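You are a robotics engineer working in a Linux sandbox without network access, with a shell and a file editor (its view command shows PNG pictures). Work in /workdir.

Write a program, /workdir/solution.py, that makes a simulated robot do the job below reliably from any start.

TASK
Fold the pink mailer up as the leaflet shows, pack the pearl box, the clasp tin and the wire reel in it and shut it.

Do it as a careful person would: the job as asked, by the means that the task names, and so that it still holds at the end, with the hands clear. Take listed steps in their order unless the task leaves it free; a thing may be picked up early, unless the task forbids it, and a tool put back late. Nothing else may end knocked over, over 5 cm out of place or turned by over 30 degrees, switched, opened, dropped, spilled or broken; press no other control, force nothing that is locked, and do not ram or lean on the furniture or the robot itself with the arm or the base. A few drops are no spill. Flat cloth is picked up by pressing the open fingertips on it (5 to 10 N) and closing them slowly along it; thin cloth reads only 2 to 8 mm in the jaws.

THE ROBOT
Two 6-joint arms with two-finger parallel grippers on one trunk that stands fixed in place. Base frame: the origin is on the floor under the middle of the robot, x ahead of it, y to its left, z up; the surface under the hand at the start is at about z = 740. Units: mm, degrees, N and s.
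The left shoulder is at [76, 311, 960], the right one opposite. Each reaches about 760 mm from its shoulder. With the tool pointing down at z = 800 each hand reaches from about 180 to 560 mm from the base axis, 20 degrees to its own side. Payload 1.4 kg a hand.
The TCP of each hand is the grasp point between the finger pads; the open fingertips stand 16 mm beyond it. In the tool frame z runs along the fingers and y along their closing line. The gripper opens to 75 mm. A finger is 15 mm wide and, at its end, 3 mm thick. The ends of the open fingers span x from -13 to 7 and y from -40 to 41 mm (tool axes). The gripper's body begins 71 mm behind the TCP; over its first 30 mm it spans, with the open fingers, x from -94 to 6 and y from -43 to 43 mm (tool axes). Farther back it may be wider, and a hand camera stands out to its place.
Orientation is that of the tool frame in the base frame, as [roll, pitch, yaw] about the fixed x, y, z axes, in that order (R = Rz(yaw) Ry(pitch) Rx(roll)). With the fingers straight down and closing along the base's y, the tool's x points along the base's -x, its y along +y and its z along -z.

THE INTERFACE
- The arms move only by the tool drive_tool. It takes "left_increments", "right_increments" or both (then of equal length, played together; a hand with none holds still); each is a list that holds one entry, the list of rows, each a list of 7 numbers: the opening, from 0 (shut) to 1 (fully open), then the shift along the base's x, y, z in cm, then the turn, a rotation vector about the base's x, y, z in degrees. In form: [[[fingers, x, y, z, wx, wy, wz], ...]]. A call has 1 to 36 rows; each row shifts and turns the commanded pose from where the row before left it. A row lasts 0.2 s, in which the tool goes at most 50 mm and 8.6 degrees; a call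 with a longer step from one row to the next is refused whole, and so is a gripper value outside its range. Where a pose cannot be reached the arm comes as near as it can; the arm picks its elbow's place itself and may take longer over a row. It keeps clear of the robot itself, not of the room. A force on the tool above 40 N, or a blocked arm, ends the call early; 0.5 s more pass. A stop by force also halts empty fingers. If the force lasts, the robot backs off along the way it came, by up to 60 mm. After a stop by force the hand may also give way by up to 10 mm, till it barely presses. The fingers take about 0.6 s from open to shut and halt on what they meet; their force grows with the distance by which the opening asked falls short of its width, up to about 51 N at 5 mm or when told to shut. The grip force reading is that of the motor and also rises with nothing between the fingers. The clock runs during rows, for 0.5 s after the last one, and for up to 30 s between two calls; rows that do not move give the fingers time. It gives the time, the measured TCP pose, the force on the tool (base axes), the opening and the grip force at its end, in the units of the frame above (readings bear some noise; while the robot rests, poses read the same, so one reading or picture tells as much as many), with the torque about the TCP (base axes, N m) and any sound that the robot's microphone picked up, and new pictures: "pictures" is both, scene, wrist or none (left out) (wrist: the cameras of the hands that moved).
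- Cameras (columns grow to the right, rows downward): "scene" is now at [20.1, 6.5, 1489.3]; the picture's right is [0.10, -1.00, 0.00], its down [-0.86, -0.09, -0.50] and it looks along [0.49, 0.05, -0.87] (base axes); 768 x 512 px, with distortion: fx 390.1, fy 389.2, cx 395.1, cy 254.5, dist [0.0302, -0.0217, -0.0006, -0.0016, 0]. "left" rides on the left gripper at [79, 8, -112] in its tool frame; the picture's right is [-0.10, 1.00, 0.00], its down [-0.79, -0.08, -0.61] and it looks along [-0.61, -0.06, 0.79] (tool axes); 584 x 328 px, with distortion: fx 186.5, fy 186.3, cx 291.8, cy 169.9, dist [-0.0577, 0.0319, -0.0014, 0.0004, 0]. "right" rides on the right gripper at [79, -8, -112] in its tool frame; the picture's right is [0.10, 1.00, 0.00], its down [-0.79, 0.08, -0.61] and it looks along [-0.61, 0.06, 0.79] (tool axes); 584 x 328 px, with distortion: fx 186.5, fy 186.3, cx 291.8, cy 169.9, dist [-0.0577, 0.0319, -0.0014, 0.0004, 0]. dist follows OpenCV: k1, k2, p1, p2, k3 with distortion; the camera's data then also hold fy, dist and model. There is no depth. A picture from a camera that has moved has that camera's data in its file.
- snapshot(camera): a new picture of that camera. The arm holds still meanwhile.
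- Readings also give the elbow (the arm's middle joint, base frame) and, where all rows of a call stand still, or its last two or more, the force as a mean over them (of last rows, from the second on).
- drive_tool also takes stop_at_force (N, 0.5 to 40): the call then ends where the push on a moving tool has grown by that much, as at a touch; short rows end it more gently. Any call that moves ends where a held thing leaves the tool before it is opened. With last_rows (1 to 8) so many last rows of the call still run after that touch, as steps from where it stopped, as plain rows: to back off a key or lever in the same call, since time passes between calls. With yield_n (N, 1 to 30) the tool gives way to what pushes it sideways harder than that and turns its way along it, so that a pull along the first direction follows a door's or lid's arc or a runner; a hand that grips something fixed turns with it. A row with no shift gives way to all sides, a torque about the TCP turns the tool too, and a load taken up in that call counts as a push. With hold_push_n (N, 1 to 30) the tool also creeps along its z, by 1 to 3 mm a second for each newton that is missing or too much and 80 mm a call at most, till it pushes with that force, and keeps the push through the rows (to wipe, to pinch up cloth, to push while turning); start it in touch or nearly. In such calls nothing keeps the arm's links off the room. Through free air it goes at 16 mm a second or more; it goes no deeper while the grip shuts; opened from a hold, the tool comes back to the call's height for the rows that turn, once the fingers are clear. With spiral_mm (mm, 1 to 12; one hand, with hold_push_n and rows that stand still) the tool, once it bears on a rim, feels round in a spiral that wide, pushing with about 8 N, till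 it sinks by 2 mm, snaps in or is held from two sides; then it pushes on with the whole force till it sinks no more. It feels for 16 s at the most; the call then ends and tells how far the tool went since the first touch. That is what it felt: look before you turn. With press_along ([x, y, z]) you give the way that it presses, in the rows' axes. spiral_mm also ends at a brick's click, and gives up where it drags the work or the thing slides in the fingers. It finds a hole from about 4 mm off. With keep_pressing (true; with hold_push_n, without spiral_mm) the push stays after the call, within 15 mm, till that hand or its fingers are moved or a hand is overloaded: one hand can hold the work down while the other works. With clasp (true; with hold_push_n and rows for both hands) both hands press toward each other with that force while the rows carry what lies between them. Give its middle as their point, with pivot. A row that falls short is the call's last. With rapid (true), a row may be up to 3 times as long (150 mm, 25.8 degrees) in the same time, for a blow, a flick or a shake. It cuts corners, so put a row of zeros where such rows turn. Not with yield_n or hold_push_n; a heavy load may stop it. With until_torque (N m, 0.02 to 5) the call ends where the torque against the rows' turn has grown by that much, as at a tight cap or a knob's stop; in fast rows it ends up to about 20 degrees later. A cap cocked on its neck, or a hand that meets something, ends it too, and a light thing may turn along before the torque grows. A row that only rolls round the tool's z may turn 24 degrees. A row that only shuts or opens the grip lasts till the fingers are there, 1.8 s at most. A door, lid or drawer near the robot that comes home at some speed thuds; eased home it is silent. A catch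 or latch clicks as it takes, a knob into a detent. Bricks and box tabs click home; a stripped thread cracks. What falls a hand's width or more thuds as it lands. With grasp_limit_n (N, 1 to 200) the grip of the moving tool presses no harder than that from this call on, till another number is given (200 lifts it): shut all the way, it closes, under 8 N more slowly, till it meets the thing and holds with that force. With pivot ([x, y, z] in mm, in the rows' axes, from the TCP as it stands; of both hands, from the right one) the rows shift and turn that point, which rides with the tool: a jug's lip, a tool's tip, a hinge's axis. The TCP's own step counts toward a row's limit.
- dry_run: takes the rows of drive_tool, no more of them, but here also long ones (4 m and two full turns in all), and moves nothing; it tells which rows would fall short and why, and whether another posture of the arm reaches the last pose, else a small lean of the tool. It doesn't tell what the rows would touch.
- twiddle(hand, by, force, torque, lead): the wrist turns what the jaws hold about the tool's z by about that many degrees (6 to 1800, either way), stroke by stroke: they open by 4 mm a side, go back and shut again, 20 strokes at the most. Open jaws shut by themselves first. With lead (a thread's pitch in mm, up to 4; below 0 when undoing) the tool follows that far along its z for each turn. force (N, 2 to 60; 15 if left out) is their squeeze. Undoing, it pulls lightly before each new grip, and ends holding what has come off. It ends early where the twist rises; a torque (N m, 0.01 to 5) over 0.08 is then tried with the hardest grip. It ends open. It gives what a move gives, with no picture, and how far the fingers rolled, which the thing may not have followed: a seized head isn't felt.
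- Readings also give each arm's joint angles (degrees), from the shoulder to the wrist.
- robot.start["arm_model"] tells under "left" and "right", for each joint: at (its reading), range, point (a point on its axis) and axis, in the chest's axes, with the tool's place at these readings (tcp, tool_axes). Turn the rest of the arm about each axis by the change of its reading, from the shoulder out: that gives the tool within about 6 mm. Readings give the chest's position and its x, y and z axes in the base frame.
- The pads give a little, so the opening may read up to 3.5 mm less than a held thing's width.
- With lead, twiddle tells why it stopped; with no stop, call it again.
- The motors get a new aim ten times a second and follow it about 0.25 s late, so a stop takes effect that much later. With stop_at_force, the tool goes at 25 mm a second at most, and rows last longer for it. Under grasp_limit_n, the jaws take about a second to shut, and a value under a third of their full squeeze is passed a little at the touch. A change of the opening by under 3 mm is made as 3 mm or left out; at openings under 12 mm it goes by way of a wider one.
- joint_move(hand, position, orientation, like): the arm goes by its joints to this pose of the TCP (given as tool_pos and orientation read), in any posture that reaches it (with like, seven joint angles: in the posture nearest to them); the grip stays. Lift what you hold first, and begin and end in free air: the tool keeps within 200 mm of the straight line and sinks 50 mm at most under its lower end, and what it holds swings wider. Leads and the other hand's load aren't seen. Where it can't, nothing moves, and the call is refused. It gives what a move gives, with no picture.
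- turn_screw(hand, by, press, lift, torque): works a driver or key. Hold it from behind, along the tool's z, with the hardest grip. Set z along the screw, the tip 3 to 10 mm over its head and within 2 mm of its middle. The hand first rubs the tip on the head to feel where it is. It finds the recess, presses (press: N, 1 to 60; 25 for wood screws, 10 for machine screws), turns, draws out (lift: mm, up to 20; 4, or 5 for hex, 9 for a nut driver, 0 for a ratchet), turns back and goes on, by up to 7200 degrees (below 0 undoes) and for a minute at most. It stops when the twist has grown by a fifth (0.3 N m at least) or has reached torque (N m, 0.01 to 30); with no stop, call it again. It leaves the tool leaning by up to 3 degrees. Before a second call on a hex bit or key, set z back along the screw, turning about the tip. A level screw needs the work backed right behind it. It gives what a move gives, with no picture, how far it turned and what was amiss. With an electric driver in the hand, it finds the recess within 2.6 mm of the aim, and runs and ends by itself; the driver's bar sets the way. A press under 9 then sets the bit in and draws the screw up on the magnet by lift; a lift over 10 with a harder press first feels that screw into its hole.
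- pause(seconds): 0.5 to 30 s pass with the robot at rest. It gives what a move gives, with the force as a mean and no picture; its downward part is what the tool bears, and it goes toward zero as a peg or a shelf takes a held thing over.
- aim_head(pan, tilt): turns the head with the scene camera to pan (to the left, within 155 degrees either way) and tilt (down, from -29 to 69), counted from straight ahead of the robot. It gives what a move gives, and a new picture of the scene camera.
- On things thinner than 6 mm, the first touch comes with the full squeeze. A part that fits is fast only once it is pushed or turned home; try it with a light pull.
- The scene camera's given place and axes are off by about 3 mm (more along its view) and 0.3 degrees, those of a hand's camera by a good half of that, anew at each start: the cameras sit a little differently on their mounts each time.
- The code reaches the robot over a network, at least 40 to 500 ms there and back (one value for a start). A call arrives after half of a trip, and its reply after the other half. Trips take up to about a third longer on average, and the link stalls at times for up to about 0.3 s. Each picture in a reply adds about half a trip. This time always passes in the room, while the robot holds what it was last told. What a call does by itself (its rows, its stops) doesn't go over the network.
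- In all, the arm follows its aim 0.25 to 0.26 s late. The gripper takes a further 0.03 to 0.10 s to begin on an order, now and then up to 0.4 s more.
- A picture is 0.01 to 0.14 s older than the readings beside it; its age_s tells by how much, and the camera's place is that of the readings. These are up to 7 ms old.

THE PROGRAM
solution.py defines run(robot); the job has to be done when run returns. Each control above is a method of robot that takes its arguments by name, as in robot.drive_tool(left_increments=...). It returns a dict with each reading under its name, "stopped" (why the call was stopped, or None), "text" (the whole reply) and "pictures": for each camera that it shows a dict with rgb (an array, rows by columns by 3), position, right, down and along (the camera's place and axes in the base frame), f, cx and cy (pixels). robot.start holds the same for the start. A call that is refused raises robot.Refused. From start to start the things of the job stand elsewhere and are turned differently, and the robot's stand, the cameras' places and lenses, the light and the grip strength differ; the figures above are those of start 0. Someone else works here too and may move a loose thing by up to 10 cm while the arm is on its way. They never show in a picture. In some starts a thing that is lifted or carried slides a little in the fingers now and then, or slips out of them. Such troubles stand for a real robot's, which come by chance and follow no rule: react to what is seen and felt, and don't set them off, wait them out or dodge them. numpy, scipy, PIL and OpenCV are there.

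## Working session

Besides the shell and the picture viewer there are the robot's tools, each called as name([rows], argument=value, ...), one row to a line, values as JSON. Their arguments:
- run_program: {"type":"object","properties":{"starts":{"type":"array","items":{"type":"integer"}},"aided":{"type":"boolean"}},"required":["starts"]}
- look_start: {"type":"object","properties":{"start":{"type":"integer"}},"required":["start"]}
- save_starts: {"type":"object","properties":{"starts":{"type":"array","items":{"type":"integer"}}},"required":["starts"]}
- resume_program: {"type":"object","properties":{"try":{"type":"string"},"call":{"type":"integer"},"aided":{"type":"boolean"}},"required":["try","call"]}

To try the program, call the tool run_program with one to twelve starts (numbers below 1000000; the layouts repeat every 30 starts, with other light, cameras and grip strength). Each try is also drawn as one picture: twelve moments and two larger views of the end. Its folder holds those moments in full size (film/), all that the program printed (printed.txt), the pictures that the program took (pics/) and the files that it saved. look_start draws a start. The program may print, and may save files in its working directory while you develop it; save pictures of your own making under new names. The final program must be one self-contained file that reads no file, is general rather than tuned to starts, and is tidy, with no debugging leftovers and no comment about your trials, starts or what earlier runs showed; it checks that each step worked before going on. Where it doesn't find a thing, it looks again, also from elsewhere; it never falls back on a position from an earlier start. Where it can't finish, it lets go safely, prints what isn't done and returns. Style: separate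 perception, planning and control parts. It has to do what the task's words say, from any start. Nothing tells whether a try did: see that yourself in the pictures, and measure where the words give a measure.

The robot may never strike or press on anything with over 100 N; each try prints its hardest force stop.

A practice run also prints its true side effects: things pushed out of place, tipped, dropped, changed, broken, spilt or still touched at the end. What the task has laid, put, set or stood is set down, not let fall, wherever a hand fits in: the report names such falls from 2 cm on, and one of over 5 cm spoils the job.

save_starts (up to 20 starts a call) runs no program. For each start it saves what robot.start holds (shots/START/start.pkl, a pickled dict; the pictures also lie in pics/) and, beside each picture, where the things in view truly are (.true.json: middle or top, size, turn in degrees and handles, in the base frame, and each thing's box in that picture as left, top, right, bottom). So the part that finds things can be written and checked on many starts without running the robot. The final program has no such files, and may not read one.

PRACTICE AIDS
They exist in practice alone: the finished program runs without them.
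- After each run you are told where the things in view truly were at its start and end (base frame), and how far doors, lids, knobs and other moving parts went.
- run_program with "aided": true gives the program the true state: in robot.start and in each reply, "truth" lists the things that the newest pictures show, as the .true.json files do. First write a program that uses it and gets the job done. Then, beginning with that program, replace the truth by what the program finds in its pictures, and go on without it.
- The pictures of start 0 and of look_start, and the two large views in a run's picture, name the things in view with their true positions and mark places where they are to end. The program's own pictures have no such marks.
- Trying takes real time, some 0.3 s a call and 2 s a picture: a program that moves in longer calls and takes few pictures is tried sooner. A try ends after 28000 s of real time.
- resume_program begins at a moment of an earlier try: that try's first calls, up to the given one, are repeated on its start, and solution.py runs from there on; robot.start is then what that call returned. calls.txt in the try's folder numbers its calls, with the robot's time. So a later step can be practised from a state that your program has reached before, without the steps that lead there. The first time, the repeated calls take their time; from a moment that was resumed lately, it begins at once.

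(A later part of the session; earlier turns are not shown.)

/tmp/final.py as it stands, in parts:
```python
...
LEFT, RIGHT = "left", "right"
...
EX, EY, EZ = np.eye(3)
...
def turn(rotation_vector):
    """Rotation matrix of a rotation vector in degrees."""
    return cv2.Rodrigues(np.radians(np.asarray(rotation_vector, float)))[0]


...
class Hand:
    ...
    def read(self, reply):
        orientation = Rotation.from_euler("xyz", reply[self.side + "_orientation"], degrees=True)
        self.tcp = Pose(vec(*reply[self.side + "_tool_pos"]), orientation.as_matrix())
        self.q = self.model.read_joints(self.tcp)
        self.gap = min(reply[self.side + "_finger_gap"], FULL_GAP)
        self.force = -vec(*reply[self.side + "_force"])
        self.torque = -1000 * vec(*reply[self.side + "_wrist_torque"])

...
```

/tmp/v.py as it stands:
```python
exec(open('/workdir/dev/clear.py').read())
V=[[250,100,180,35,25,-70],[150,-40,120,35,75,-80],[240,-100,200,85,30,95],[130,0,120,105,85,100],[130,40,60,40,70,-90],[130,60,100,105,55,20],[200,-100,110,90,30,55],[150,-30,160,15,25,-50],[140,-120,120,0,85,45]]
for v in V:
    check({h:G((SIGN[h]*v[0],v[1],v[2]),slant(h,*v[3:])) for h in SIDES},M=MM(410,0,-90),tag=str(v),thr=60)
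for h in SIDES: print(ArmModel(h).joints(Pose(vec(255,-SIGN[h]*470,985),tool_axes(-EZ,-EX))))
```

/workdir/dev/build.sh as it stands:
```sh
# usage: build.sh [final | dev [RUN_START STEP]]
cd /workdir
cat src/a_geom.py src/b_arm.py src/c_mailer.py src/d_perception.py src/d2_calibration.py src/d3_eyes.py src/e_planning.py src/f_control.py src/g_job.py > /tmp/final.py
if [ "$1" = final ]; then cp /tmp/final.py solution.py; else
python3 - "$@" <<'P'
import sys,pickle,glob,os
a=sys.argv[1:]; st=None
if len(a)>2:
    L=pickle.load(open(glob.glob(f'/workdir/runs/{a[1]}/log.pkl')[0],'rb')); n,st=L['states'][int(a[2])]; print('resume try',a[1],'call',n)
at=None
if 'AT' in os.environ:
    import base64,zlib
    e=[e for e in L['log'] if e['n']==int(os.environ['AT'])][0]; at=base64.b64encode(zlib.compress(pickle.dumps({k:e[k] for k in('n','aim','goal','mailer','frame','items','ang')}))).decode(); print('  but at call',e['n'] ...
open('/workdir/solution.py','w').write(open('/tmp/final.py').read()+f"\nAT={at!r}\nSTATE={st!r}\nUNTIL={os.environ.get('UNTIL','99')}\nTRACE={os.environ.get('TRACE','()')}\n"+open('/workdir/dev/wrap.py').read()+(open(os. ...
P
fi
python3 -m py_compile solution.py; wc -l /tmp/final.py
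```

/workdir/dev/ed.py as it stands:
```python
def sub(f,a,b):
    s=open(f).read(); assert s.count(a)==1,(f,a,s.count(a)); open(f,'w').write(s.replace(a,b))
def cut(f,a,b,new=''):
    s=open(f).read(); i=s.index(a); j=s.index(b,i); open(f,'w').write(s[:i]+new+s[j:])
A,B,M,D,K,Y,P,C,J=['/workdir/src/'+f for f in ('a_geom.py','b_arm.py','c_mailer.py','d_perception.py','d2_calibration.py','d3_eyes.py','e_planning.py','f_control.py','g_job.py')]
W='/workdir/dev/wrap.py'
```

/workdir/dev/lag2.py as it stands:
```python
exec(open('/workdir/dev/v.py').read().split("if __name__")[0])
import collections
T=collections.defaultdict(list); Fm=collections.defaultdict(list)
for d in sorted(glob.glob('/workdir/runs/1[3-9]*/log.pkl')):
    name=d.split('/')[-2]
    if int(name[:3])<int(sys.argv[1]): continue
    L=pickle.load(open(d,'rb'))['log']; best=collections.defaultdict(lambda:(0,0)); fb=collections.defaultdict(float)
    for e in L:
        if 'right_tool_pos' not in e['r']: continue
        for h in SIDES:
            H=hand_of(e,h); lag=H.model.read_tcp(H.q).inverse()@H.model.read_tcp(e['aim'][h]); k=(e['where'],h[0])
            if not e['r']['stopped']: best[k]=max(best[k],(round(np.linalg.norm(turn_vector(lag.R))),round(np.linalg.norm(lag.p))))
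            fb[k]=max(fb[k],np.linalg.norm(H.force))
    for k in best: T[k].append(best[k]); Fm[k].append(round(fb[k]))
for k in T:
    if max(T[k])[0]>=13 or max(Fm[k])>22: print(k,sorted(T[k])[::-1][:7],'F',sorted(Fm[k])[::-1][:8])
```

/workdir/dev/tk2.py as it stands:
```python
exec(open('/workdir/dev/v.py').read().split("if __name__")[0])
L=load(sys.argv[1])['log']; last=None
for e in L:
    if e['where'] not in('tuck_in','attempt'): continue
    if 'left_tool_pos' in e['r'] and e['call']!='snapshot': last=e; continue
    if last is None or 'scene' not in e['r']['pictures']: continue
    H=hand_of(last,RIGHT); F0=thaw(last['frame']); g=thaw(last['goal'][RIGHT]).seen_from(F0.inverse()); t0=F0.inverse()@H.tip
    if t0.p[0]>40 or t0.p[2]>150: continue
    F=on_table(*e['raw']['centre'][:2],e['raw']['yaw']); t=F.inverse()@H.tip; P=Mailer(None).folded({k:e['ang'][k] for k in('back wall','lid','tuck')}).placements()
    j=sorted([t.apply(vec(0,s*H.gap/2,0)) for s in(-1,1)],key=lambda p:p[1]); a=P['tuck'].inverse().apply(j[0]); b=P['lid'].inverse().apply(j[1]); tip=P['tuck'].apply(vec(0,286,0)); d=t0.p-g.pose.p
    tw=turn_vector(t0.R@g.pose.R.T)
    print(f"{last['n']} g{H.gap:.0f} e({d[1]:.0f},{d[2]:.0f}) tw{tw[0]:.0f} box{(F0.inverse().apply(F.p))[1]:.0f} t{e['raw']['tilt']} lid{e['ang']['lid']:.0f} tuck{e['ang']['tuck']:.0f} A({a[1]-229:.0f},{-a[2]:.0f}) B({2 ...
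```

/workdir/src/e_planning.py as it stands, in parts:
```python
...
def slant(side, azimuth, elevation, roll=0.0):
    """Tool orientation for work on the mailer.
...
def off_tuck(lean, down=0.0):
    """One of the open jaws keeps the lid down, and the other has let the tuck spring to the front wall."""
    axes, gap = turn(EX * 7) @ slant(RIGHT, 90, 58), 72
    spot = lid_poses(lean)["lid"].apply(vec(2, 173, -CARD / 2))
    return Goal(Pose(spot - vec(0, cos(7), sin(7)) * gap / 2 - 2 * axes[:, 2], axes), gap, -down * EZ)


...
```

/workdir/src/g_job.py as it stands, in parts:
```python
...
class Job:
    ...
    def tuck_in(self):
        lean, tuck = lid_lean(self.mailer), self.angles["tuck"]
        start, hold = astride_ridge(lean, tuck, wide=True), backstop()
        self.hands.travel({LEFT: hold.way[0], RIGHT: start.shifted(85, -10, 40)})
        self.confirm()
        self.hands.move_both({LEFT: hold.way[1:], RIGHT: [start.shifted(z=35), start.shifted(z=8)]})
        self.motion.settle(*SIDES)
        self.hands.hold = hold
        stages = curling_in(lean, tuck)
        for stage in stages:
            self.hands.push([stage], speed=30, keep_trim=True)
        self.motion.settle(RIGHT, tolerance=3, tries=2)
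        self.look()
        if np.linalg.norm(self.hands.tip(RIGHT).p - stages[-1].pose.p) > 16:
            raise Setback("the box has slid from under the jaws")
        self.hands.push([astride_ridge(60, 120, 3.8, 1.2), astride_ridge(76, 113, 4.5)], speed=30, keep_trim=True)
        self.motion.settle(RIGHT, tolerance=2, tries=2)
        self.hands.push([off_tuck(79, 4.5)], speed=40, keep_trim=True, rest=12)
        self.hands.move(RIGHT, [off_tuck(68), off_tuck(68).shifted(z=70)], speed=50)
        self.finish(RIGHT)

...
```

```bash
cd /workdir && python3 dev/tk2.py 149_start66 | tail -12; cat runs/149_start66/verbose.txt; python3 dev/v.py 143_start62 234 250 l BW,lid 2>&1 | cut -c1-160; sed -n '/    def fold_back_wall/,/    def fold_front_wall/p' src/g_job.py; sed -n '/^class Hold/,/^def bracing/p' src/e_planning.py
```

```text
627 g74 e(-3,4) tw-0 box-0 t0 lid43 tuck82 A(43,2) B(51,3) tip(-64,114)
629 g69 e(-1,-0) tw-1 box-0 t0 lid46 tuck94 A(41,2) B(56,2) tip(-58,98)
631 g62 e(-4,-2) tw-1 box-0 t0 lid51 tuck102 A(38,2) B(55,1) tip(-54,84)
633 g52 e(-5,-2) tw-1 box2 t0 lid53 tuck115 A(35,3) B(52,0) tip(-42,76)
635 g52 e(-5,-2) tw-1 box2 t0 lid53 tuck115 A(35,3) B(51,1) tip(-42,75)
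637 g52 e(-4,-2) tw-1 box2 t0 lid53 tuck117 A(36,3) B(53,1) tip(-40,75)
640 g52 e(2,0) tw0 box4 t0 lid57 tuck121 A(42,3) B(53,1) tip(-37,68)
642 g57 e(4,2) tw0 box5 t0 lid70 tuck117 A(45,5) B(54,1) tip(-38,46)
644 g57 e(4,3) tw1 box5 t0 lid70 tuck117 A(45,5) B(53,1) tip(-39,46)
646 g57 e(3,3) tw1 box5 t0 lid70 tuck116 A(45,5) B(53,1) tip(-39,46)
648 g72 e(4,1) tw2 box-9 t0 lid68 tuck106 A(38,3) B(68,1) tip(-51,50)
650 g72 e(2,3) tw0 box-8 t0 lid66 tuck104 A(28,3) B(65,10) tip(-53,54)
-- 10 go 608 1367.3
611  [455.   1.] -95 d[0. 1.] -0 t0 lid 38/40 tuck 59/59 LLW 83/88 RLW 89/88
639 tuck_in [458.  -0.] -93 d[1. 1.] -0 t0
670 attempt [449.  -3.] -94 d[0. 1.] 0 t0 lid 66/66 tuck 112/104
234 hold_down l[-1 -16 11] e[-1 -2 2] F[1 0 -3] g0
235 hold_down l[1 -12 10] e[1 2 1] F[1 1 -2] g0
236 hold_down l[0 -12 8] e[0 2 -1] F[0 1 0] g0
237 hold_down l[1 -13 9] e[1 1 0] F[0 -1 -2] g0
238 hold_down l[1 -13 7] e[1 1 4] F[0 3 -3] g0
239 hold_down l[2 -6 19] e[2 8 16] F[0 -1 0] g0
240 attempt l[0 -10 11] e[0 -1 -2] F[-1 0 0] g0
241 attempt l[0 -10 11] e[0 -1 -3] F[0 0 -2] g0
242 attempt l[0 -10 11] e[-1 -1 -3] F[-1 0 0] g0
243 attempt l[-1 -12 6] e[-1 -2 -4] F[-1 1 -1] g0
244 attempt l[-4 -21 69] e[-4 -7 -11] F[0 -1 1] g0
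245 attempt l[-203 -112 180] e[-3 -7 -10] F[-1 0 -2] g0
246 attempt l[-201 -106 192] e[-1 -1 2] F[-1 1 0] g0 => [417, -21] -109 t0 BW50 lid-1
250 hold_down l[-1 -14 83] e[-1 0 3] F[0 0 0] g0
    def fold_back_wall(self):
        self.work(self.lift_back_wall, {"back wall": 52, "lid": 3, "right lid wing": 0},
                  lambda: self.angles["back wall"] > 38, "the back wall does not rise")
        expected = {"back wall": 86, "lid": 0, "left back ear": -9, "right back ear": -9}
        tops = iter((151, 154, 157))
        self.work(lambda: self.tip_back_wall(next(tops)), {**expected, **self.unchanged("right lid wing", "front wall")},
                  lambda: self.angles["back wall"] > 76, "the back wall does not stay up",
                  lambda: self.angles["back wall"] > 86)

    def lift_back_wall(self, top=102):
        """Raises the back wall by the lid's wing, far enough for a finger to get behind it."""
        place = lifting_place(self.eyes.table)
        if self.angles["back wall"] < 8 and self.angles["right lid wing"] < 12:
            self.lift_flap(WING_PINCH, place, 14)
        self.slide(place, 30)
        self.hands.rest(clear_of_table)
        self.hold_down(LIFT_HOLD)
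        rest, sprung = max(0, self.angles["back wall"]), 0.55 * top
        start = lifting(rest, max(self.angles["right lid wing"] + 8, 33 - rest), 26)
        self.hands.approach(RIGHT, [start.shifted(45, 0, 60), start.shifted(40, 0, 3)], 1.5)
        self.hands.move(RIGHT, [start], speed=50, keep_trim=True)
        self.motion.set_gap({RIGHT: 0}, limit=200)
        self.hands.push([lifting(angle, rest=rest) for angle in np.linspace(rest, top, 10)[1:]], speed=70)
        self.motion.settle(RIGHT, tolerance=2)
        self.motion.wait(5)
        free = lifting(sprung, 3, 24)
        self.hands.push([lifting(angle, rest=sprung) for angle in (90, 75)]
                        + [free.opened(0), free, free.backed(50)], speed=70)
        self.finish(RIGHT)

    def tip_back_wall(self, top):
        """Bends the back wall far forward, from where it springs back upright."""
        self.slide(TIPPING_PLACE, 16)
        self.hands.rest(gate)
        self.hold_down(BACK_HOLD)
        rest = self.angles["back wall"]
        self.hands.approach(RIGHT, way_behind_back_wall(rest))
        self.hands.move(RIGHT, [behind_back_wall(angle, rest) for angle in np.linspace(rest, 106, 5)], speed=60)
        self.motion.settle(RIGHT, tolerance=2)
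        self.hands.move(RIGHT, [behind_back_wall(angle, rest) for angle in np.linspace(115, 151, 5)], speed=60)
        self.hands.push_harder(RIGHT, back_wall_under, top)
        self.motion.wait(6)
        self.hands.move(RIGHT, [behind_back_wall(angle, 88) for angle in (135, 120, 105, 90)]
                        + way_behind_back_wall(86)[::-1], speed=80)
        self.finish(RIGHT)

    def fold_front_wall(self):
class Hold:
    """A hand's hold on the mailer, and the way by which it comes and goes."""
    side: str
    goal: Goal
    way: list


def floor_hold(side, outward, y, angles, way):
    """Shut fingertips that press on the base; the way is given as offsets from them."""
    spot = reach(side, outward, y, CARD, *angles)
    return Hold(side, spot.pushing(bearing_down(spot.pose.R, 15)),
                [spot.shifted(SIGN[side] * out, back, up) for out, back, up in way + [(0, 0, 6)]])


LIFT_HOLD = floor_hold(LEFT, -15, -12, (5, 53, -85), [(0, -15, 77)])
BACK_HOLD = floor_hold(LEFT, 0, -14, (12, 35, 90), [(0, 0, 77)])
FRONT_HOLD = floor_hold(LEFT, 78, 25, (77, 51, -25), [(40, -25, 110), (5, -5, 50)])
SIDE_HOLDS = {side: floor_hold(side, 58, -9, (14, 62, 12), [(10, -30, 110), (0, -5, 50)]) for side in SIDES}


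def bracing(hold, push):
```

```bash
cd /workdir && cat > /tmp/e.py <<'P'
exec(open('/workdir/dev/ed.py').read())
sub(P,'axes, gap = turn(EX * 7) @ slant(RIGHT, 90, 58), 72','axes, gap = turn(EX * 7) @ slant(RIGHT, 90, 58), 65')
sub(J,'off_tuck(79, 4.5)','off_tuck(80, 5.5)')
P
python3 /tmp/e.py; sh dev/build.sh dev; python3 dev/j.py 143_start62 236 241 l; cat dev/j.py; python3 dev/lag2.py 143 | tail -30
```

```text
2336 /tmp/final.py
236 hold_dow tip[413 -20 748] z[70 -42 -58] q[39 47 135 -54 96 95] aim-q[0 0 -0 -0 0 -0] F[1 -0 -0] g0 left joints allow a turn about the tool's z of: [220.0, -20.0]
237 hold_dow tip[412 -20 749] z[70 -42 -57] q[39 47 135 -54 96 95] aim-q[0 0 0 0 0 0] F[-1 -0 -2] g0 left joints allow a turn about the tool's z of: [220.0, -20.0]
238 hold_dow tip[412 -20 747] z[71 -43 -56] q[39 48 135 -56 96 95] aim-q[0 1 0 3 0 -1] F[3 -1 -3] g0 left joints allow a turn about the tool's z of: [220.0, -20.0]
239 hold_dow tip[419 -23 759] z[73 -44 -52] q[38 48 135 -58 96 95] aim-q[0 4 1 14 2 -3] F[-1 0 0] g0 left joints allow a turn about the tool's z of: [220.0, -20.0] stops so far: 1 stopped in row 3 (left hand): the arm was blocked (hand on something outside); the commanded pose is now the measured one
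240 attempt tip[416 -20 751] z[72 -43 -55] q[38 48 135 -57 96 95] aim-q[-0 -0 0 -1 -0 0] F[-0 1 0] g0 right joints allow a turn about the tool's z of: [190.0, -50.0] stops so far: 1
241 attempt tip[415 -20 751] z[72 -43 -55] q[38 48 135 -57 96 95] aim-q[-0 -0 0 -1 -0 0] F[0 -0 -2] g0 right joints allow a turn about the tool's z of: [210.0, -30.0] stops so far: 1
import sys
exec(open('/workdir/dev/v.py').read().split("if __name__")[0])
run,a,b,h=sys.argv[1],int(sys.argv[2]),int(sys.argv[3]),{'l':LEFT,'r':RIGHT}[sys.argv[4]]
import re
for e in load(run)['log']:
    if a<=e['n']<=b and 'left_tool_pos' in e['r']:
        H=hand_of(e,h); t=H.tip
        notes=[l for l in e['r']['text'].split('\n') if not re.match(r'(left|right)_|time_s|chest|head',l)]
        print(re.sub(r'\s+',' ',f"{e['n']} {e['where'][:8]} tip{t.p} z{100*t.R[:,2]} q{H.q} aim-q{H.aim-H.q} F{H.force} g{H.gap:.0f}").replace('.','').replace('[ ','['),' '.join(notes)[:230])
('drag', 'l') [(14, 72), (13, 74), (13, 73), (13, 71), (13, 68), (12, 66), (12, 64)] F [16, 11, 11, 10, 9, 9, 9, 9]
('pinch_up', 'l') [(16, 78), (16, 74), (16, 72), (16, 72), (16, 68), (15, 74), (15, 72)] F [22, 22, 21, 20, 19, 19, 18, 18]
('pinch_up', 'r') [(16, 85), (16, 83), (16, 81), (16, 81), (16, 77), (16, 76), (15, 72)] F [23, 22, 22, 22, 21, 21, 21, 19]
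('seat_pinch', 'l') [(9, 58), (9, 56), (9, 52), (8, 56), (8, 55), (8, 49), (7, 49)] F [26, 25, 25, 24, 23, 23, 22, 19]
('seat_pinch', 'r') [(15, 91), (15, 89), (15, 89), (15, 88), (15, 87), (15, 87), (15, 85)] F [28, 27, 26, 25, 24, 23, 22, 21]
('lift_back_wall', 'l') [(16, 92), (16, 91), (15, 90), (15, 90), (15, 90), (15, 89), (15, 89)] F [23, 21, 18, 18, 17, 16, 16, 16]
('hold_down', 'l') [(18, 92), (18, 92), (17, 92), (17, 90), (17, 90), (17, 90), (17, 89)] F [22, 20, 19, 19, 19, 18, 17, 17]
('hold_down', 'r') [(12, 76), (12, 73), (12, 71), (12, 71), (11, 71), (11, 70), (11, 70)] F [23, 22, 19, 19, 18, 18, 17, 17]
('finish', 'l') [(18, 92), (18, 92), (17, 92), (17, 91), (17, 90), (17, 90), (17, 89)] F [19, 18, 17, 17, 16, 15, 15, 15]
('tip_back_wall', 'l') [(18, 93), (18, 92), (17, 92), (17, 91), (17, 91), (17, 90), (17, 90)] F [16, 15, 14, 14, 14, 14, 14, 12]
('lift_front_wall', 'l') [(17, 90), (16, 90), (16, 90), (16, 89), (16, 89), (16, 87), (15, 88)] F [20, 19, 18, 18, 17, 16, 16, 16]
('tip_front_wall', 'l') [(17, 92), (17, 92), (17, 90), (17, 89), (17, 89), (17, 89), (16, 89)] F [19, 19, 19, 18, 18, 17, 15, 14]
('tip_front_wall', 'r') [(16, 88), (16, 87), (16, 87), (15, 85), (15, 82), (14, 79), (14, 79)] F [18, 17, 16, 15, 15, 15, 15, 13]
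('turn_ears_in', 'l') [(13, 79), (13, 72), (12, 76), (12, 76), (12, 74), (12, 70), (11, 72)] F [20, 19, 19, 18, 18, 18, 18, 17]
('turn_ears_in', 'r') [(13, 74), (12, 72), (12, 71), (12, 71), (12, 70), (12, 68), (11, 69)] F [21, 20, 19, 19, 19, 18, 17, 16]
('snap_tabs', 'l') [(12, 76), (11, 70), (11, 66), (11, 65), (11, 63), (10, 67), (10, 65)] F [24, 23, 20, 18, 18, 17, 15, 14]
```

run_program(starts=[68,69,70,71,72,73,74,75], aided=true)

```text
start 68: the program ran to its end; ended at 1661 s after 693 calls; force stops 0; side effects: none; picture: runs/150_start68/film.png
truly, at the start (base frame, mm): pink mailer middle [394.0, -21.0, 741.0], turned -88.0 degrees; pearl box middle [666.0, 266.0, 748.0], turned 91.0 degrees; pink mailer inside top [398.0, -21.0, 743.0], turned -88.0 degrees; clasp tin middle [423.0, 296.0, 748.0], turned 148.0 degrees; wire reel middle [491.0, -398.0, 748.0], turned 29.0 degrees; pink mailer right front ear middle [312.0, -144.0, 741.0], turned to -0.0 degrees (shut 90.0, open 0.0); pink mailer left wall top middle [387.0, 144.0, 741.0], turned to 0.0 degrees (shut 90.0, open 0.0); pink mailer left inner wall middle [386.0, 178.0, 741.0], turned to 0.0 degrees (shut 90.0, open 0.0); pink mailer left outer wall middle [389.0, 109.0, 741.0], turned to -0.0 degrees (shut 90.0, open 0.0); pink mailer left front ear middle [303.0, 95.0, 741.0], turned to -0.0 degrees (shut 90.0, open 0.0); pink mailer right outer wall middle [399.0, -151.0, 741.0], turned to -0.0 degrees (shut 90.0, open 0.0); pink mailer right wall top middle [400.0, -186.0, 741.0], turned to 0.0 degrees (shut 90.0, open 0.0); pink mailer front wall middle [306.0, -25.0, 741.0], turned to 0.0 degrees (shut 90.0, open 0.0); pink mailer left back ear middle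 [476.0, 102.0, 741.0], turned to 0.0 degrees (shut 90.0, open 0.0); pink mailer right inner wall middle [402.0, -220.0, 741.0], turned to 0.0 degrees (shut 90.0, open 0.0); pink mailer right back ear middle [485.0, -138.0, 741.0], turned to 0.0 degrees (shut 90.0, open 0.0)
truly, at the end (base frame, mm): 
truly, parts that move: pink mailer right front ear turns from 90 (shut) to 0 (open) degrees: -0 at the start, -21.6 to 170.6 on the way, 89.5 at the end; pink mailer left wall top turns from 90 (shut) to 0 (open) degrees: 0 at the start, -0.1 to 92.2 on the way, 81.5 at the end; pink mailer left inner wall turns from 90 (shut) to 0 (open) degrees: 0 at the start, -0.1 to 111.5 on the way, 97.8 at the end; pink mailer left outer wall turns from 90 (shut) to 0 (open) degrees: -0 at the start, -0.1 to 90.2 on the way, 89.6 at the end; pink mailer left front ear turns from 90 (shut) to 0 (open) degrees: -0 at the start, -21.6 to 165.1 on the way, 89.5 at the end; pink mailer right outer wall turns from 90 (shut) to 0 (open) degrees: -0 at the start, -0.1 to 90.4 on the way, 89.6 at the end; pink mailer right wall top turns from 90 (shut) to 0 (open) degrees: 0 at the start, -0.2 to 99.2 on the way, 83.2 at the end; pink mailer front wall turns from 90 (shut) to 0 (open) degrees: 0 at the start, 0 to 144.2 on the way, 89.2 at the end
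 setback 19 pick the item has been moved
 setback 25 pick the item has been moved
 redo 99 front wall stays flat FW 10/11
 ! 482 snap_tabs stopped in row 4 (left hand): the held thing left the tool; the commanded pose is now the measured one
 ! 485 snap_tabs heard: click, click
 ! 518 snap_tabs stopped in row 3 (right hand): the held thing left the tool; the commanded pose is now the measured one
 ! 521 snap_tabs heard: click, click
 setback 566 pick the item has been moved
DONE calls 693 t 1661 cpu 58

start 69: the program ran to its end; ended at 1664 s after 676 calls; force stops 1, the hardest at 40 N; side effects: none; picture: runs/150_start69/film.png
truly, at the start (base frame, mm): pink mailer middle [456.0, -15.0, 741.0], turned 61.0 degrees; pearl box middle [421.0, 261.0, 748.0], turned 63.0 degrees; pink mailer inside top [452.0, -13.0, 743.0], turned 61.0 degrees; clasp tin middle [632.0, 221.0, 748.0], turned 170.0 degrees; wire reel middle [372.0, -323.0, 748.0], turned -161.0 degrees; pink mailer left back ear middle [321.0, -77.0, 741.0], turned to 0.0 degrees (shut 90.0, open 0.0); pink mailer left wall top middle [375.0, -158.0, 741.0], turned to 0.0 degrees (shut 90.0, open 0.0); pink mailer left inner wall middle [358.0, -188.0, 741.0], turned to 0.0 degrees (shut 90.0, open 0.0); pink mailer left outer wall middle [392.0, -128.0, 741.0], turned to -0.0 degrees (shut 90.0, open 0.0); pink mailer left lid wing middle [249.0, -25.0, 741.0], turned to 0.0 degrees (shut 90.0, open 0.0); pink mailer left front ear middle [472.0, -162.0, 741.0], turned to -0.0 degrees (shut 90.0, open 0.0); pink mailer back wall middle [379.0, 29.0, 741.0], turned to -0.0 degrees (shut 90.0, open 0.0); pink mailer lid middle [303.0, 71.0, 741.0], turned to -0.0 degrees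 (shut 90.0, open 0.0); pink mailer front wall middle [532.0, -58.0, 741.0], turned to 0.0 degrees (shut 90.0, open 0.0); pink mailer tuck flap middle [231.0, 111.0, 741.0], turned to -0.0 degrees (shut 90.0, open 0.0); pink mailer right back ear middle [439.0, 132.0, 741.0], turned to 0.0 degrees (shut 90.0, open 0.0)
truly, at the end (base frame, mm): 
truly, parts that move: pink mailer left back ear turns from 90 (shut) to 0 (open) degrees: 0 at the start, -60 to 157.4 on the way, 89.5 at the end; pink mailer left wall top turns from 90 (shut) to 0 (open) degrees: 0 at the start, -0.2 to 99 on the way, 82 at the end; pink mailer left inner wall turns from 90 (shut) to 0 (open) degrees: 0 at the start, 0 to 110.9 on the way, 97.3 at the end; pink mailer left outer wall turns from 90 (shut) to 0 (open) degrees: -0 at the start, -0.1 to 90.4 on the way, 89.6 at the end; pink mailer left lid wing turns from 90 (shut) to 0 (open) degrees: 0 at the start, 0 to 94.3 on the way, 89 at the end; pink mailer left front ear turns from 90 (shut) to 0 (open) degrees: -0 at the start, -27.9 to 169.8 on the way, 89.5 at the end; pink mailer back wall turns from 90 (shut) to 0 (open) degrees: -0 at the start, -0.1 to 155.5 on the way, 91.2 at the end; pink mailer lid turns from 90 (shut) to 0 (open) degrees: -0 at the start, -37 to 91.2 on the way, 91.2 at the end
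 redo 111 front wall stays flat FW 10/9
 ! 120 pinch_up stopped in row 14 (right hand): the force on the tool passed its limit at 40 N (the readings are from after th
 setback 120 pinch_up stopped in row 14 (right hand): the force on the tool passed
 redo 123 front wall stays flat FW 9/10
 ! 483 snap_tabs heard: click, click
 ! 514 snap_tabs stopped in row 3 (right hand): the held thing left the tool; the commanded pose is now the measured one
 ! 517 snap_tabs heard: click, click
DONE calls 676 t 1664 cpu 61

start 70: the program ran to its end; ended at 1491 s after 704 calls; force stops 2, the hardest at 40 N; side effects: none; picture: runs/150_start70/film.png
truly, at the start (base frame, mm): pink mailer middle [480.0, -68.0, 741.0], turned 39.0 degrees; pearl box middle [454.0, 230.0, 748.0], turned -20.0 degrees; pink mailer inside top [478.0, -65.0, 743.0], turned 39.0 degrees; clasp tin middle [325.0, 265.0, 748.0], turned 69.0 degrees; wire reel middle [497.0, -289.0, 748.0], turned 167.0 degrees; pink mailer left back ear middle [333.0, -76.0, 741.0], turned to 0.0 degrees (shut 90.0, open 0.0); pink mailer left wall top middle [352.0, -171.0, 741.0], turned to 0.0 degrees (shut 90.0, open 0.0); pink mailer left outer wall middle [379.0, -150.0, 741.0], turned to -0.0 degrees (shut 90.0, open 0.0); pink mailer left inner wall middle [325.0, -193.0, 741.0], turned to 0.0 degrees (shut 90.0, open 0.0); pink mailer left lid wing middle [285.0, -1.0, 741.0], turned to 0.0 degrees (shut 90.0, open 0.0); pink mailer left front ear middle [441.0, -211.0, 741.0], turned to -0.0 degrees (shut 90.0, open 0.0); pink mailer back wall middle [425.0, 1.0, 741.0], turned to -0.0 degrees (shut 90.0, open 0.0); pink mailer tuck flap middle [319.0, 132.0, 741.0], turned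 to -0.0 degrees (shut 90.0, open 0.0); pink mailer lid middle [371.0, 68.0, 741.0], turned to -0.0 degrees (shut 90.0, open 0.0); pink mailer front wall middle [535.0, -137.0, 741.0], turned to 0.0 degrees (shut 90.0, open 0.0); pink mailer right lid wing middle [457.0, 137.0, 741.0], turned to 0.0 degrees (shut 90.0, open 0.0)
truly, at the end (base frame, mm): 
truly, parts that move: pink mailer left back ear turns from 90 (shut) to 0 (open) degrees: 0 at the start, -52.3 to 157.7 on the way, 89.5 at the end; pink mailer left wall top turns from 90 (shut) to 0 (open) degrees: 0 at the start, -0.2 to 92 on the way, 80.2 at the end; pink mailer left outer wall turns from 90 (shut) to 0 (open) degrees: -0 at the start, -0.1 to 90.4 on the way, 89.6 at the end; pink mailer left inner wall turns from 90 (shut) to 0 (open) degrees: 0 at the start, -0.3 to 111.5 on the way, 99.1 at the end; pink mailer left lid wing turns from 90 (shut) to 0 (open) degrees: 0 at the start, 0 to 91.9 on the way, 89 at the end; pink mailer left front ear turns from 90 (shut) to 0 (open) degrees: -0 at the start, -21.5 to 168.3 on the way, 89.5 at the end; pink mailer back wall turns from 90 (shut) to 0 (open) degrees: -0 at the start, -0.1 to 153.2 on the way, 91.2 at the end; pink mailer tuck flap turns from 90 (shut) to 0 (open) degrees: -0 at the start, -1.4 to 123.1 on the way, 88.4 at the end
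 redo 101 front wall stays flat FW 2/2
 ! 108 seat_pinch stopped in row 4 (right hand): the force on the tool passed its limit at 40 N (the readings are from after the
 setback 108 seat_pinch stopped in row 4 (right hand): the force on the tool passed 
 redo 114 front wall stays flat FW 1/2
 redo 128 front wall stays flat FW 15/14
 ! 196 seat_pinch stopped in row 4 (right hand): the force on the tool passed its limit at 40 N (the readings are from after the
 setback 196 seat_pinch stopped in row 4 (right hand): the force on the tool passed 
 redo 203 right lid wing stays flat RLW -6/0
 ! 499 snap_tabs heard: click, click
 ! 535 snap_tabs stopped in row 3 (right hand): the held thing left the tool; the commanded pose is now the measured one
 ! 538 snap_tabs heard: click, click
 setback 580 pick the item has been moved
DONE calls 704 t 1491 cpu 65

start 71: the program ran to its end; ended at 1547 s after 665 calls; force stops 0; side effects: none; picture: runs/150_start71/film.png
truly, at the start (base frame, mm): pink mailer middle [335.0, -54.0, 741.0], turned -119.0 degrees; pearl box middle [406.0, 259.0, 748.0], turned 15.0 degrees; pink mailer inside top [339.0, -56.0, 743.0], turned -119.0 degrees; clasp tin middle [287.0, 359.0, 748.0], turned -175.0 degrees; wire reel middle [379.0, -328.0, 748.0], turned -107.0 degrees; pink mailer left front ear middle [317.0, 92.0, 741.0], turned to -0.0 degrees (shut 90.0, open 0.0); pink mailer right back ear middle [354.0, -201.0, 741.0], turned to 0.0 degrees (shut 90.0, open 0.0); pink mailer back wall middle [413.0, -97.0, 741.0], turned to -0.0 degrees (shut 90.0, open 0.0); pink mailer right outer wall middle [273.0, -168.0, 741.0], turned to -0.0 degrees (shut 90.0, open 0.0); pink mailer right lid wing middle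 [436.0, -235.0, 741.0], turned to 0.0 degrees (shut 90.0, open 0.0); pink mailer left wall top middle [414.0, 90.0, 741.0], turned to 0.0 degrees (shut 90.0, open 0.0); pink mailer left outer wall middle [398.0, 60.0, 741.0], turned to -0.0 degrees (shut 90.0, open 0.0); pink mailer right wall top middle [256.0, -199.0, 741.0], turned to 0.0 degrees (shut 90.0, open 0.0); pink mailer left inner wall middle [431.0, 120.0, 741.0], turned to 0.0 degrees (shut 90.0, open 0.0); pink mailer lid middle [488.0, -138.0, 741.0], turned to -0.0 degrees (shut 90.0, open 0.0); pink mailer right inner wall middle [240.0, -229.0, 741.0], turned to 0.0 degrees (shut 90.0, open 0.0)
truly, at the end (base frame, mm): 
truly, parts that move: pink mailer left front ear turns from 90 (shut) to 0 (open) degrees: -0 at the start, -24.3 to 169.5 on the way, 89.5 at the end; pink mailer right back ear turns from 90 (shut) to 0 (open) degrees: 0 at the start, -65.7 to 153 on the way, 89.5 at the end; pink mailer back wall turns from 90 (shut) to 0 (open) degrees: -0 at the start, -0.1 to 157.3 on the way, 91.2 at the end; pink mailer right outer wall turns from 90 (shut) to 0 (open) degrees: -0 at the start, -0.1 to 90.4 on the way, 89.6 at the end; pink mailer right lid wing turns from 90 (shut) to 0 (open) degrees: 0 at the start, -15.2 to 91.7 on the way, 89 at the end; pink mailer left wall top turns from 90 (shut) to 0 (open) degrees: 0 at the start, -0.6 to 98.9 on the way, 81.4 at the end; pink mailer left outer wall turns from 90 (shut) to 0 (open) degrees: -0 at the start, -0.1 to 90.4 on the way, 89.6 at the end; pink mailer right wall top turns from 90 (shut) to 0 (open) degrees: 0 at the start, -0.4 to 98.8 on the way, 83 at the end
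 redo 92 front wall stays flat FW 0/2
 ! 471 snap_tabs heard: click, click
 ! 473 snap_tabs left hand out of reach, approached as far as the arm can: row 1 (row 1: the arm can't take that pose from this
 setback 473 snap_tabs a pose is out of reach
 ! 505 snap_tabs heard: click, click
 setback 522 check_grip the item is not in the jaws
DONE calls 665 t 1547 cpu 57

start 72: the program ran to its end; ended at 1497 s after 663 calls; force stops 2, the hardest at 40 N; side effects: none; picture: runs/150_start72/film.png
truly, at the start (base frame, mm): pink mailer middle [453.0, 6.0, 741.0], turned -57.0 degrees; pearl box middle [408.0, 301.0, 748.0], turned 171.0 degrees; pink mailer inside top [457.0, 8.0, 743.0], turned -57.0 degrees; clasp tin middle [447.0, 446.0, 748.0], turned 176.0 degrees; wire reel middle [376.0, -349.0, 748.0], turned 133.0 degrees; pink mailer front wall middle [380.0, -42.0, 741.0], turned to 0.0 degrees (shut 90.0, open 0.0); pink mailer right front ear middle [446.0, -142.0, 741.0], turned to -0.0 degrees (shut 90.0, open 0.0); pink mailer left inner wall middle [345.0, 173.0, 741.0], turned to 0.0 degrees (shut 90.0, open 0.0); pink mailer left front ear middle [315.0, 59.0, 741.0], turned to -0.0 degrees (shut 90.0, open 0.0); pink mailer left wall top middle [363.0, 144.0, 741.0], turned to 0.0 degrees (shut 90.0, open 0.0); pink mailer left outer wall middle [382.0, 115.0, 741.0], turned to -0.0 degrees (shut 90.0, open 0.0); pink mailer right outer wall middle [524.0, -103.0, 741.0], turned to -0.0 degrees (shut 90.0, open 0.0); pink mailer left back ear middle [461.0, 154.0, 741.0], turned to 0.0 degrees (shut 90.0, open 0.0); pink mailer right wall top middle [543.0, -132.0, 741.0], turned to 0.0 degrees (shut 90.0, open 0.0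); pink mailer right inner wall middle [561.0, -161.0, 741.0], turned to 0.0 degrees (shut 90.0, open 0.0); pink mailer back wall middle [527.0, 54.0, 741.0], turned to -0.0 degrees (shut 90.0, open 0.0)
truly, at the end (base frame, mm): 
truly, parts that move: pink mailer front wall turns from 90 (shut) to 0 (open) degrees: 0 at the start, 0 to 144.6 on the way, 89.2 at the end; pink mailer right front ear turns from 90 (shut) to 0 (open) degrees: -0 at the start, -22.6 to 170.6 on the way, 89.5 at the end; pink mailer left inner wall turns from 90 (shut) to 0 (open) degrees: 0 at the start, -0.2 to 111.2 on the way, 96.8 at the end; pink mailer left front ear turns from 90 (shut) to 0 (open) degrees: -0 at the start, -22.6 to 168.9 on the way, 89.5 at the end; pink mailer left wall top turns from 90 (shut) to 0 (open) degrees: 0 at the start, -0.2 to 99 on the way, 82.5 at the end; pink mailer left outer wall turns from 90 (shut) to 0 (open) degrees: -0 at the start, -0.1 to 90.4 on the way, 89.6 at the end; pink mailer right outer wall turns from 90 (shut) to 0 (open) degrees: -0 at the start, -0.1 to 90.4 on the way, 89.6 at the end; pink mailer left back ear turns from 90 (shut) to 0 (open) degrees: 0 at the start, -71.1 to 155.7 on the way, 89.5 at the end
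 ! 79 seat_pinch stopped in row 4 (right hand): the force on the tool passed its limit at 40 N (the readings are from after the
 setback 79 seat_pinch stopped in row 4 (right hand): the force on the tool passed 
 redo 85 front wall stays flat FW -0/1
 ! 95 seat_pinch stopped in row 4 (right hand): the force on the tool passed its limit at 40 N (the readings are from after the
 setback 95 seat_pinch stopped in row 4 (right hand): the force on the tool passed 
 redo 101 front wall stays flat FW -0/1
 ! 472 snap_tabs heard: click, click
 ! 508 snap_tabs heard: click, click
DONE calls 663 t 1497 cpu 59

start 73: the program ran to its end; ended at 1541 s after 630 calls; force stops 0; side effects: none; picture: runs/150_start73/film.png
truly, at the start (base frame, mm): pink mailer middle [415.0, 95.0, 741.0], turned -101.0 degrees; pearl box middle [334.0, 420.0, 748.0], turned -74.0 degrees; pink mailer inside top [419.0, 94.0, 743.0], turned -101.0 degrees; clasp tin middle [538.0, 354.0, 748.0], turned 47.0 degrees; wire reel middle [614.0, -211.0, 748.0], turned -33.0 degrees; pink mailer right front ear middle [307.0, -7.0, 741.0], turned to -0.0 degrees (shut 90.0, open 0.0); pink mailer right outer wall middle [390.0, -33.0, 741.0], turned to -0.0 degrees (shut 90.0, open 0.0); pink mailer right wall top middle [384.0, -67.0, 741.0], turned to 0.0 degrees (shut 90.0, open 0.0); pink mailer right inner wall middle [377.0, -101.0, 741.0], turned to 0.0 degrees (shut 90.0, open 0.0); pink mailer front wall middle [329.0, 111.0, 741.0], turned to 0.0 degrees (shut 90.0, open 0.0); pink mailer right back ear middle [477.0, -40.0, 741.0], turned to 0.0 degrees (shut 90.0, open 0.0); pink mailer back wall middle [502.0, 78.0, 741.0], turned to -0.0 degrees (shut 90.0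, open 0.0); pink mailer left front ear middle [353.0, 229.0, 741.0], turned to -0.0 degrees (shut 90.0, open 0.0); pink mailer right lid wing middle [566.0, -47.0, 741.0], turned to 0.0 degrees (shut 90.0, open 0.0); pink mailer left outer wall middle [440.0, 222.0, 741.0], turned to -0.0 degrees (shut 90.0, open 0.0); pink mailer lid middle [587.0, 61.0, 741.0], turned to -0.0 degrees (shut 90.0, open 0.0)
truly, at the end (base frame, mm): 
truly, parts that move: pink mailer right front ear turns from 90 (shut) to 0 (open) degrees: -0 at the start, -27.4 to 169.6 on the way, 89.5 at the end; pink mailer right outer wall turns from 90 (shut) to 0 (open) degrees: -0 at the start, -0.4 to 90.3 on the way, 89.6 at the end; pink mailer right wall top turns from 90 (shut) to 0 (open) degrees: 0 at the start, -0.5 to 99.2 on the way, 82.2 at the end; pink mailer right inner wall turns from 90 (shut) to 0 (open) degrees: 0 at the start, 0 to 107.6 on the way, 97.1 at the end; pink mailer front wall turns from 90 (shut) to 0 (open) degrees: 0 at the start, 0 to 146.3 on the way, 89.2 at the end; pink mailer right back ear turns from 90 (shut) to 0 (open) degrees: 0 at the start, -52.6 to 153.3 on the way, 89.5 at the end; pink mailer back wall turns from 90 (shut) to 0 (open) degrees: -0 at the start, -0.1 to 153.3 on the way, 91.2 at the end; pink mailer left front ear turns from 90 (shut) to 0 (open) degrees: -0 at the start, -27.4 to 160.5 on the way, 89.5 at the end
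 redo 73 front wall stays flat FW 12/13
 ! 428 snap_tabs heard: click, click
 ! 461 snap_tabs stopped in row 2 (right hand): the held thing left the tool; the commanded pose is now the measured one
 ! 464 snap_tabs heard: click, click
 setback 507 pick the item has been moved
 ! 608 tuck_in stopped in row 2 (right hand): the held thing left the tool; the commanded pose is now the measured one
 ! 610 tuck_in stopped in row 2 (right hand): the held thing left the tool; the commanded pose is now the measured one
DONE calls 630 t 1540 cpu 58

start 74: the program ran to its end; ended at 1351 s after 639 calls; force stops 0; side effects: none; picture: runs/150_start74/film.png
truly, at the start (base frame, mm): pink mailer middle [481.0, 78.0, 741.0], turned -67.0 degrees; pearl box middle [530.0, 351.0, 748.0], turned 139.0 degrees; pink mailer inside top [484.0, 80.0, 743.0], turned -67.0 degrees; clasp tin middle [686.0, 318.0, 748.0], turned 132.0 degrees; wire reel middle [553.0, -277.0, 748.0], turned 21.0 degrees; pink mailer left inner wall middle [403.0, 262.0, 741.0], turned to 0.0 degrees (shut 90.0, open 0.0); pink mailer left front ear middle [354.0, 155.0, 741.0], turned to -0.0 degrees (shut 90.0, open 0.0); pink mailer left wall top middle [416.0, 230.0, 741.0], turned to 0.0 degrees (shut 90.0, open 0.0); pink mailer left outer wall middle [430.0, 198.0, 741.0], turned to -0.0 degrees (shut 90.0, open 0.0); pink mailer front wall middle [400.0, 44.0, 741.0], turned to 0.0 degrees (shut 90.0, open 0.0); pink mailer right front ear middle [448.0, -66.0, 741.0], turned to -0.0 degrees (shut 90.0, open 0.0); pink mailer left back ear middle [514.0, 222.0, 741.0], turned to 0.0 degrees (shut 90.0, open 0.0); pink mailer right outer wall middle [531.0, -42.0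, 741.0], turned to -0.0 degrees (shut 90.0, open 0.0); pink mailer right wall top middle [545.0, -74.0, 741.0], turned to 0.0 degrees (shut 90.0, open 0.0); pink mailer back wall middle [562.0, 112.0, 741.0], turned to -0.0 degrees (shut 90.0, open 0.0); pink mailer left lid wing middle [599.0, 248.0, 741.0], turned to 0.0 degrees (shut 90.0, open 0.0)
truly, at the end (base frame, mm): 
truly, parts that move: pink mailer left inner wall turns from 90 (shut) to 0 (open) degrees: 0 at the start, -0.2 to 110.3 on the way, 98.4 at the end; pink mailer left front ear turns from 90 (shut) to 0 (open) degrees: -0 at the start, -24.3 to 165.2 on the way, 89.5 at the end; pink mailer left wall top turns from 90 (shut) to 0 (open) degrees: 0 at the start, -0.4 to 91.1 on the way, 80.9 at the end; pink mailer left outer wall turns from 90 (shut) to 0 (open) degrees: -0 at the start, -0.1 to 90.4 on the way, 89.6 at the end; pink mailer front wall turns from 90 (shut) to 0 (open) degrees: 0 at the start, 0 to 145.2 on the way, 89.2 at the end; pink mailer right front ear turns from 90 (shut) to 0 (open) degrees: -0 at the start, -24.3 to 170.8 on the way, 89.5 at the end; pink mailer left back ear turns from 90 (shut) to 0 (open) degrees: 0 at the start, -42.7 to 156.4 on the way, 89.5 at the end; pink mailer right outer wall turns from 90 (shut) to 0 (open) degrees: -0 at the start, -0.2 to 90.3 on the way, 89.6 at the end
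 setback 13 pick the item has been moved
 ! 447 snap_tabs stopped in row 4 (left hand): the held thing left the tool; the commanded pose is now the measured one
 ! 450 snap_tabs heard: click, click
 ! 488 snap_tabs heard: click, click
DONE calls 639 t 1351 cpu 59

start 75: the program ran to its end; ended at 1502 s after 627 calls; force stops 0; side effects: none; picture: runs/150_start75/film.png
truly, at the start (base frame, mm): pink mailer middle [456.0, -76.0, 741.0], turned -89.0 degrees; pearl box middle [487.0, 252.0, 748.0], turned -167.0 degrees; pink mailer inside top [460.0, -76.0, 743.0], turned -89.0 degrees; clasp tin middle [580.0, 187.0, 748.0], turned 98.0 degrees; wire reel middle [545.0, -350.0, 748.0], turned 32.0 degrees; pink mailer right front ear middle [371.0, -197.0, 741.0], turned to -0.0 degrees (shut 90.0, open 0.0); pink mailer left front ear middle [368.0, 43.0, 741.0], turned to -0.0 degrees (shut 90.0, open 0.0); pink mailer right outer wall middle [458.0, -206.0, 741.0], turned to -0.0 degrees (shut 90.0, open 0.0); pink mailer right wall top middle [458.0, -241.0, 741.0], turned to 0.0 degrees (shut 90.0, open 0.0); pink mailer front wall middle [368.0, -77.0, 741.0], turned to 0.0 degrees (shut 90.0, open 0.0); pink mailer left wall top middle [454.0, 89.0, 741.0], turned to 0.0 degrees (shut 90.0, open 0.0); pink mailer left inner wall middle [453.0, 123.0, 741.0], turned to 0.0 degrees (shut 90.0, open 0.0); pink mailer left outer wall middle [454.0, 54.0, 741.0], turned to -0.0 degrees (shut 90.0, open 0.0); pink mailer right inner wall middle [459.0, -275.0, 741.0], turned to 0.0 degrees (shut 90.0, open 0.0); pink mailer right back ear middle [544.0, -195.0, 741.0], turned to 0.0 degrees (shut 90.0, open 0.0); pink mailer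 left back ear middle [541.0, 45.0, 741.0], turned to 0.0 degrees (shut 90.0, open 0.0)
truly, at the end (base frame, mm): 
truly, parts that move: pink mailer right front ear turns from 90 (shut) to 0 (open) degrees: -0 at the start, -27.9 to 172 on the way, 89.5 at the end; pink mailer left front ear turns from 90 (shut) to 0 (open) degrees: -0 at the start, -27.9 to 166.7 on the way, 89.5 at the end; pink mailer right outer wall turns from 90 (shut) to 0 (open) degrees: -0 at the start, -0.2 to 90.4 on the way, 89.6 at the end; pink mailer right wall top turns from 90 (shut) to 0 (open) degrees: 0 at the start, -0.1 to 99.2 on the way, 83.3 at the end; pink mailer front wall turns from 90 (shut) to 0 (open) degrees: 0 at the start, -0.1 to 146.9 on the way, 89.2 at the end; pink mailer left wall top turns from 90 (shut) to 0 (open) degrees: 0 at the start, 0 to 97.6 on the way, 81.9 at the end; pink mailer left inner wall turns from 90 (shut) to 0 (open) degrees: 0 at the start, -0.2 to 111.9 on the way, 97.4 at the end; pink mailer left outer wall turns from 90 (shut) to 0 (open) degrees: -0 at the start, -0.2 to 90.4 on the way, 89.6 at the end
 ! 430 snap_tabs heard: click, click
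 ! 464 snap_tabs heard: click, click
DONE calls 627 t 1502 cpu 57
```

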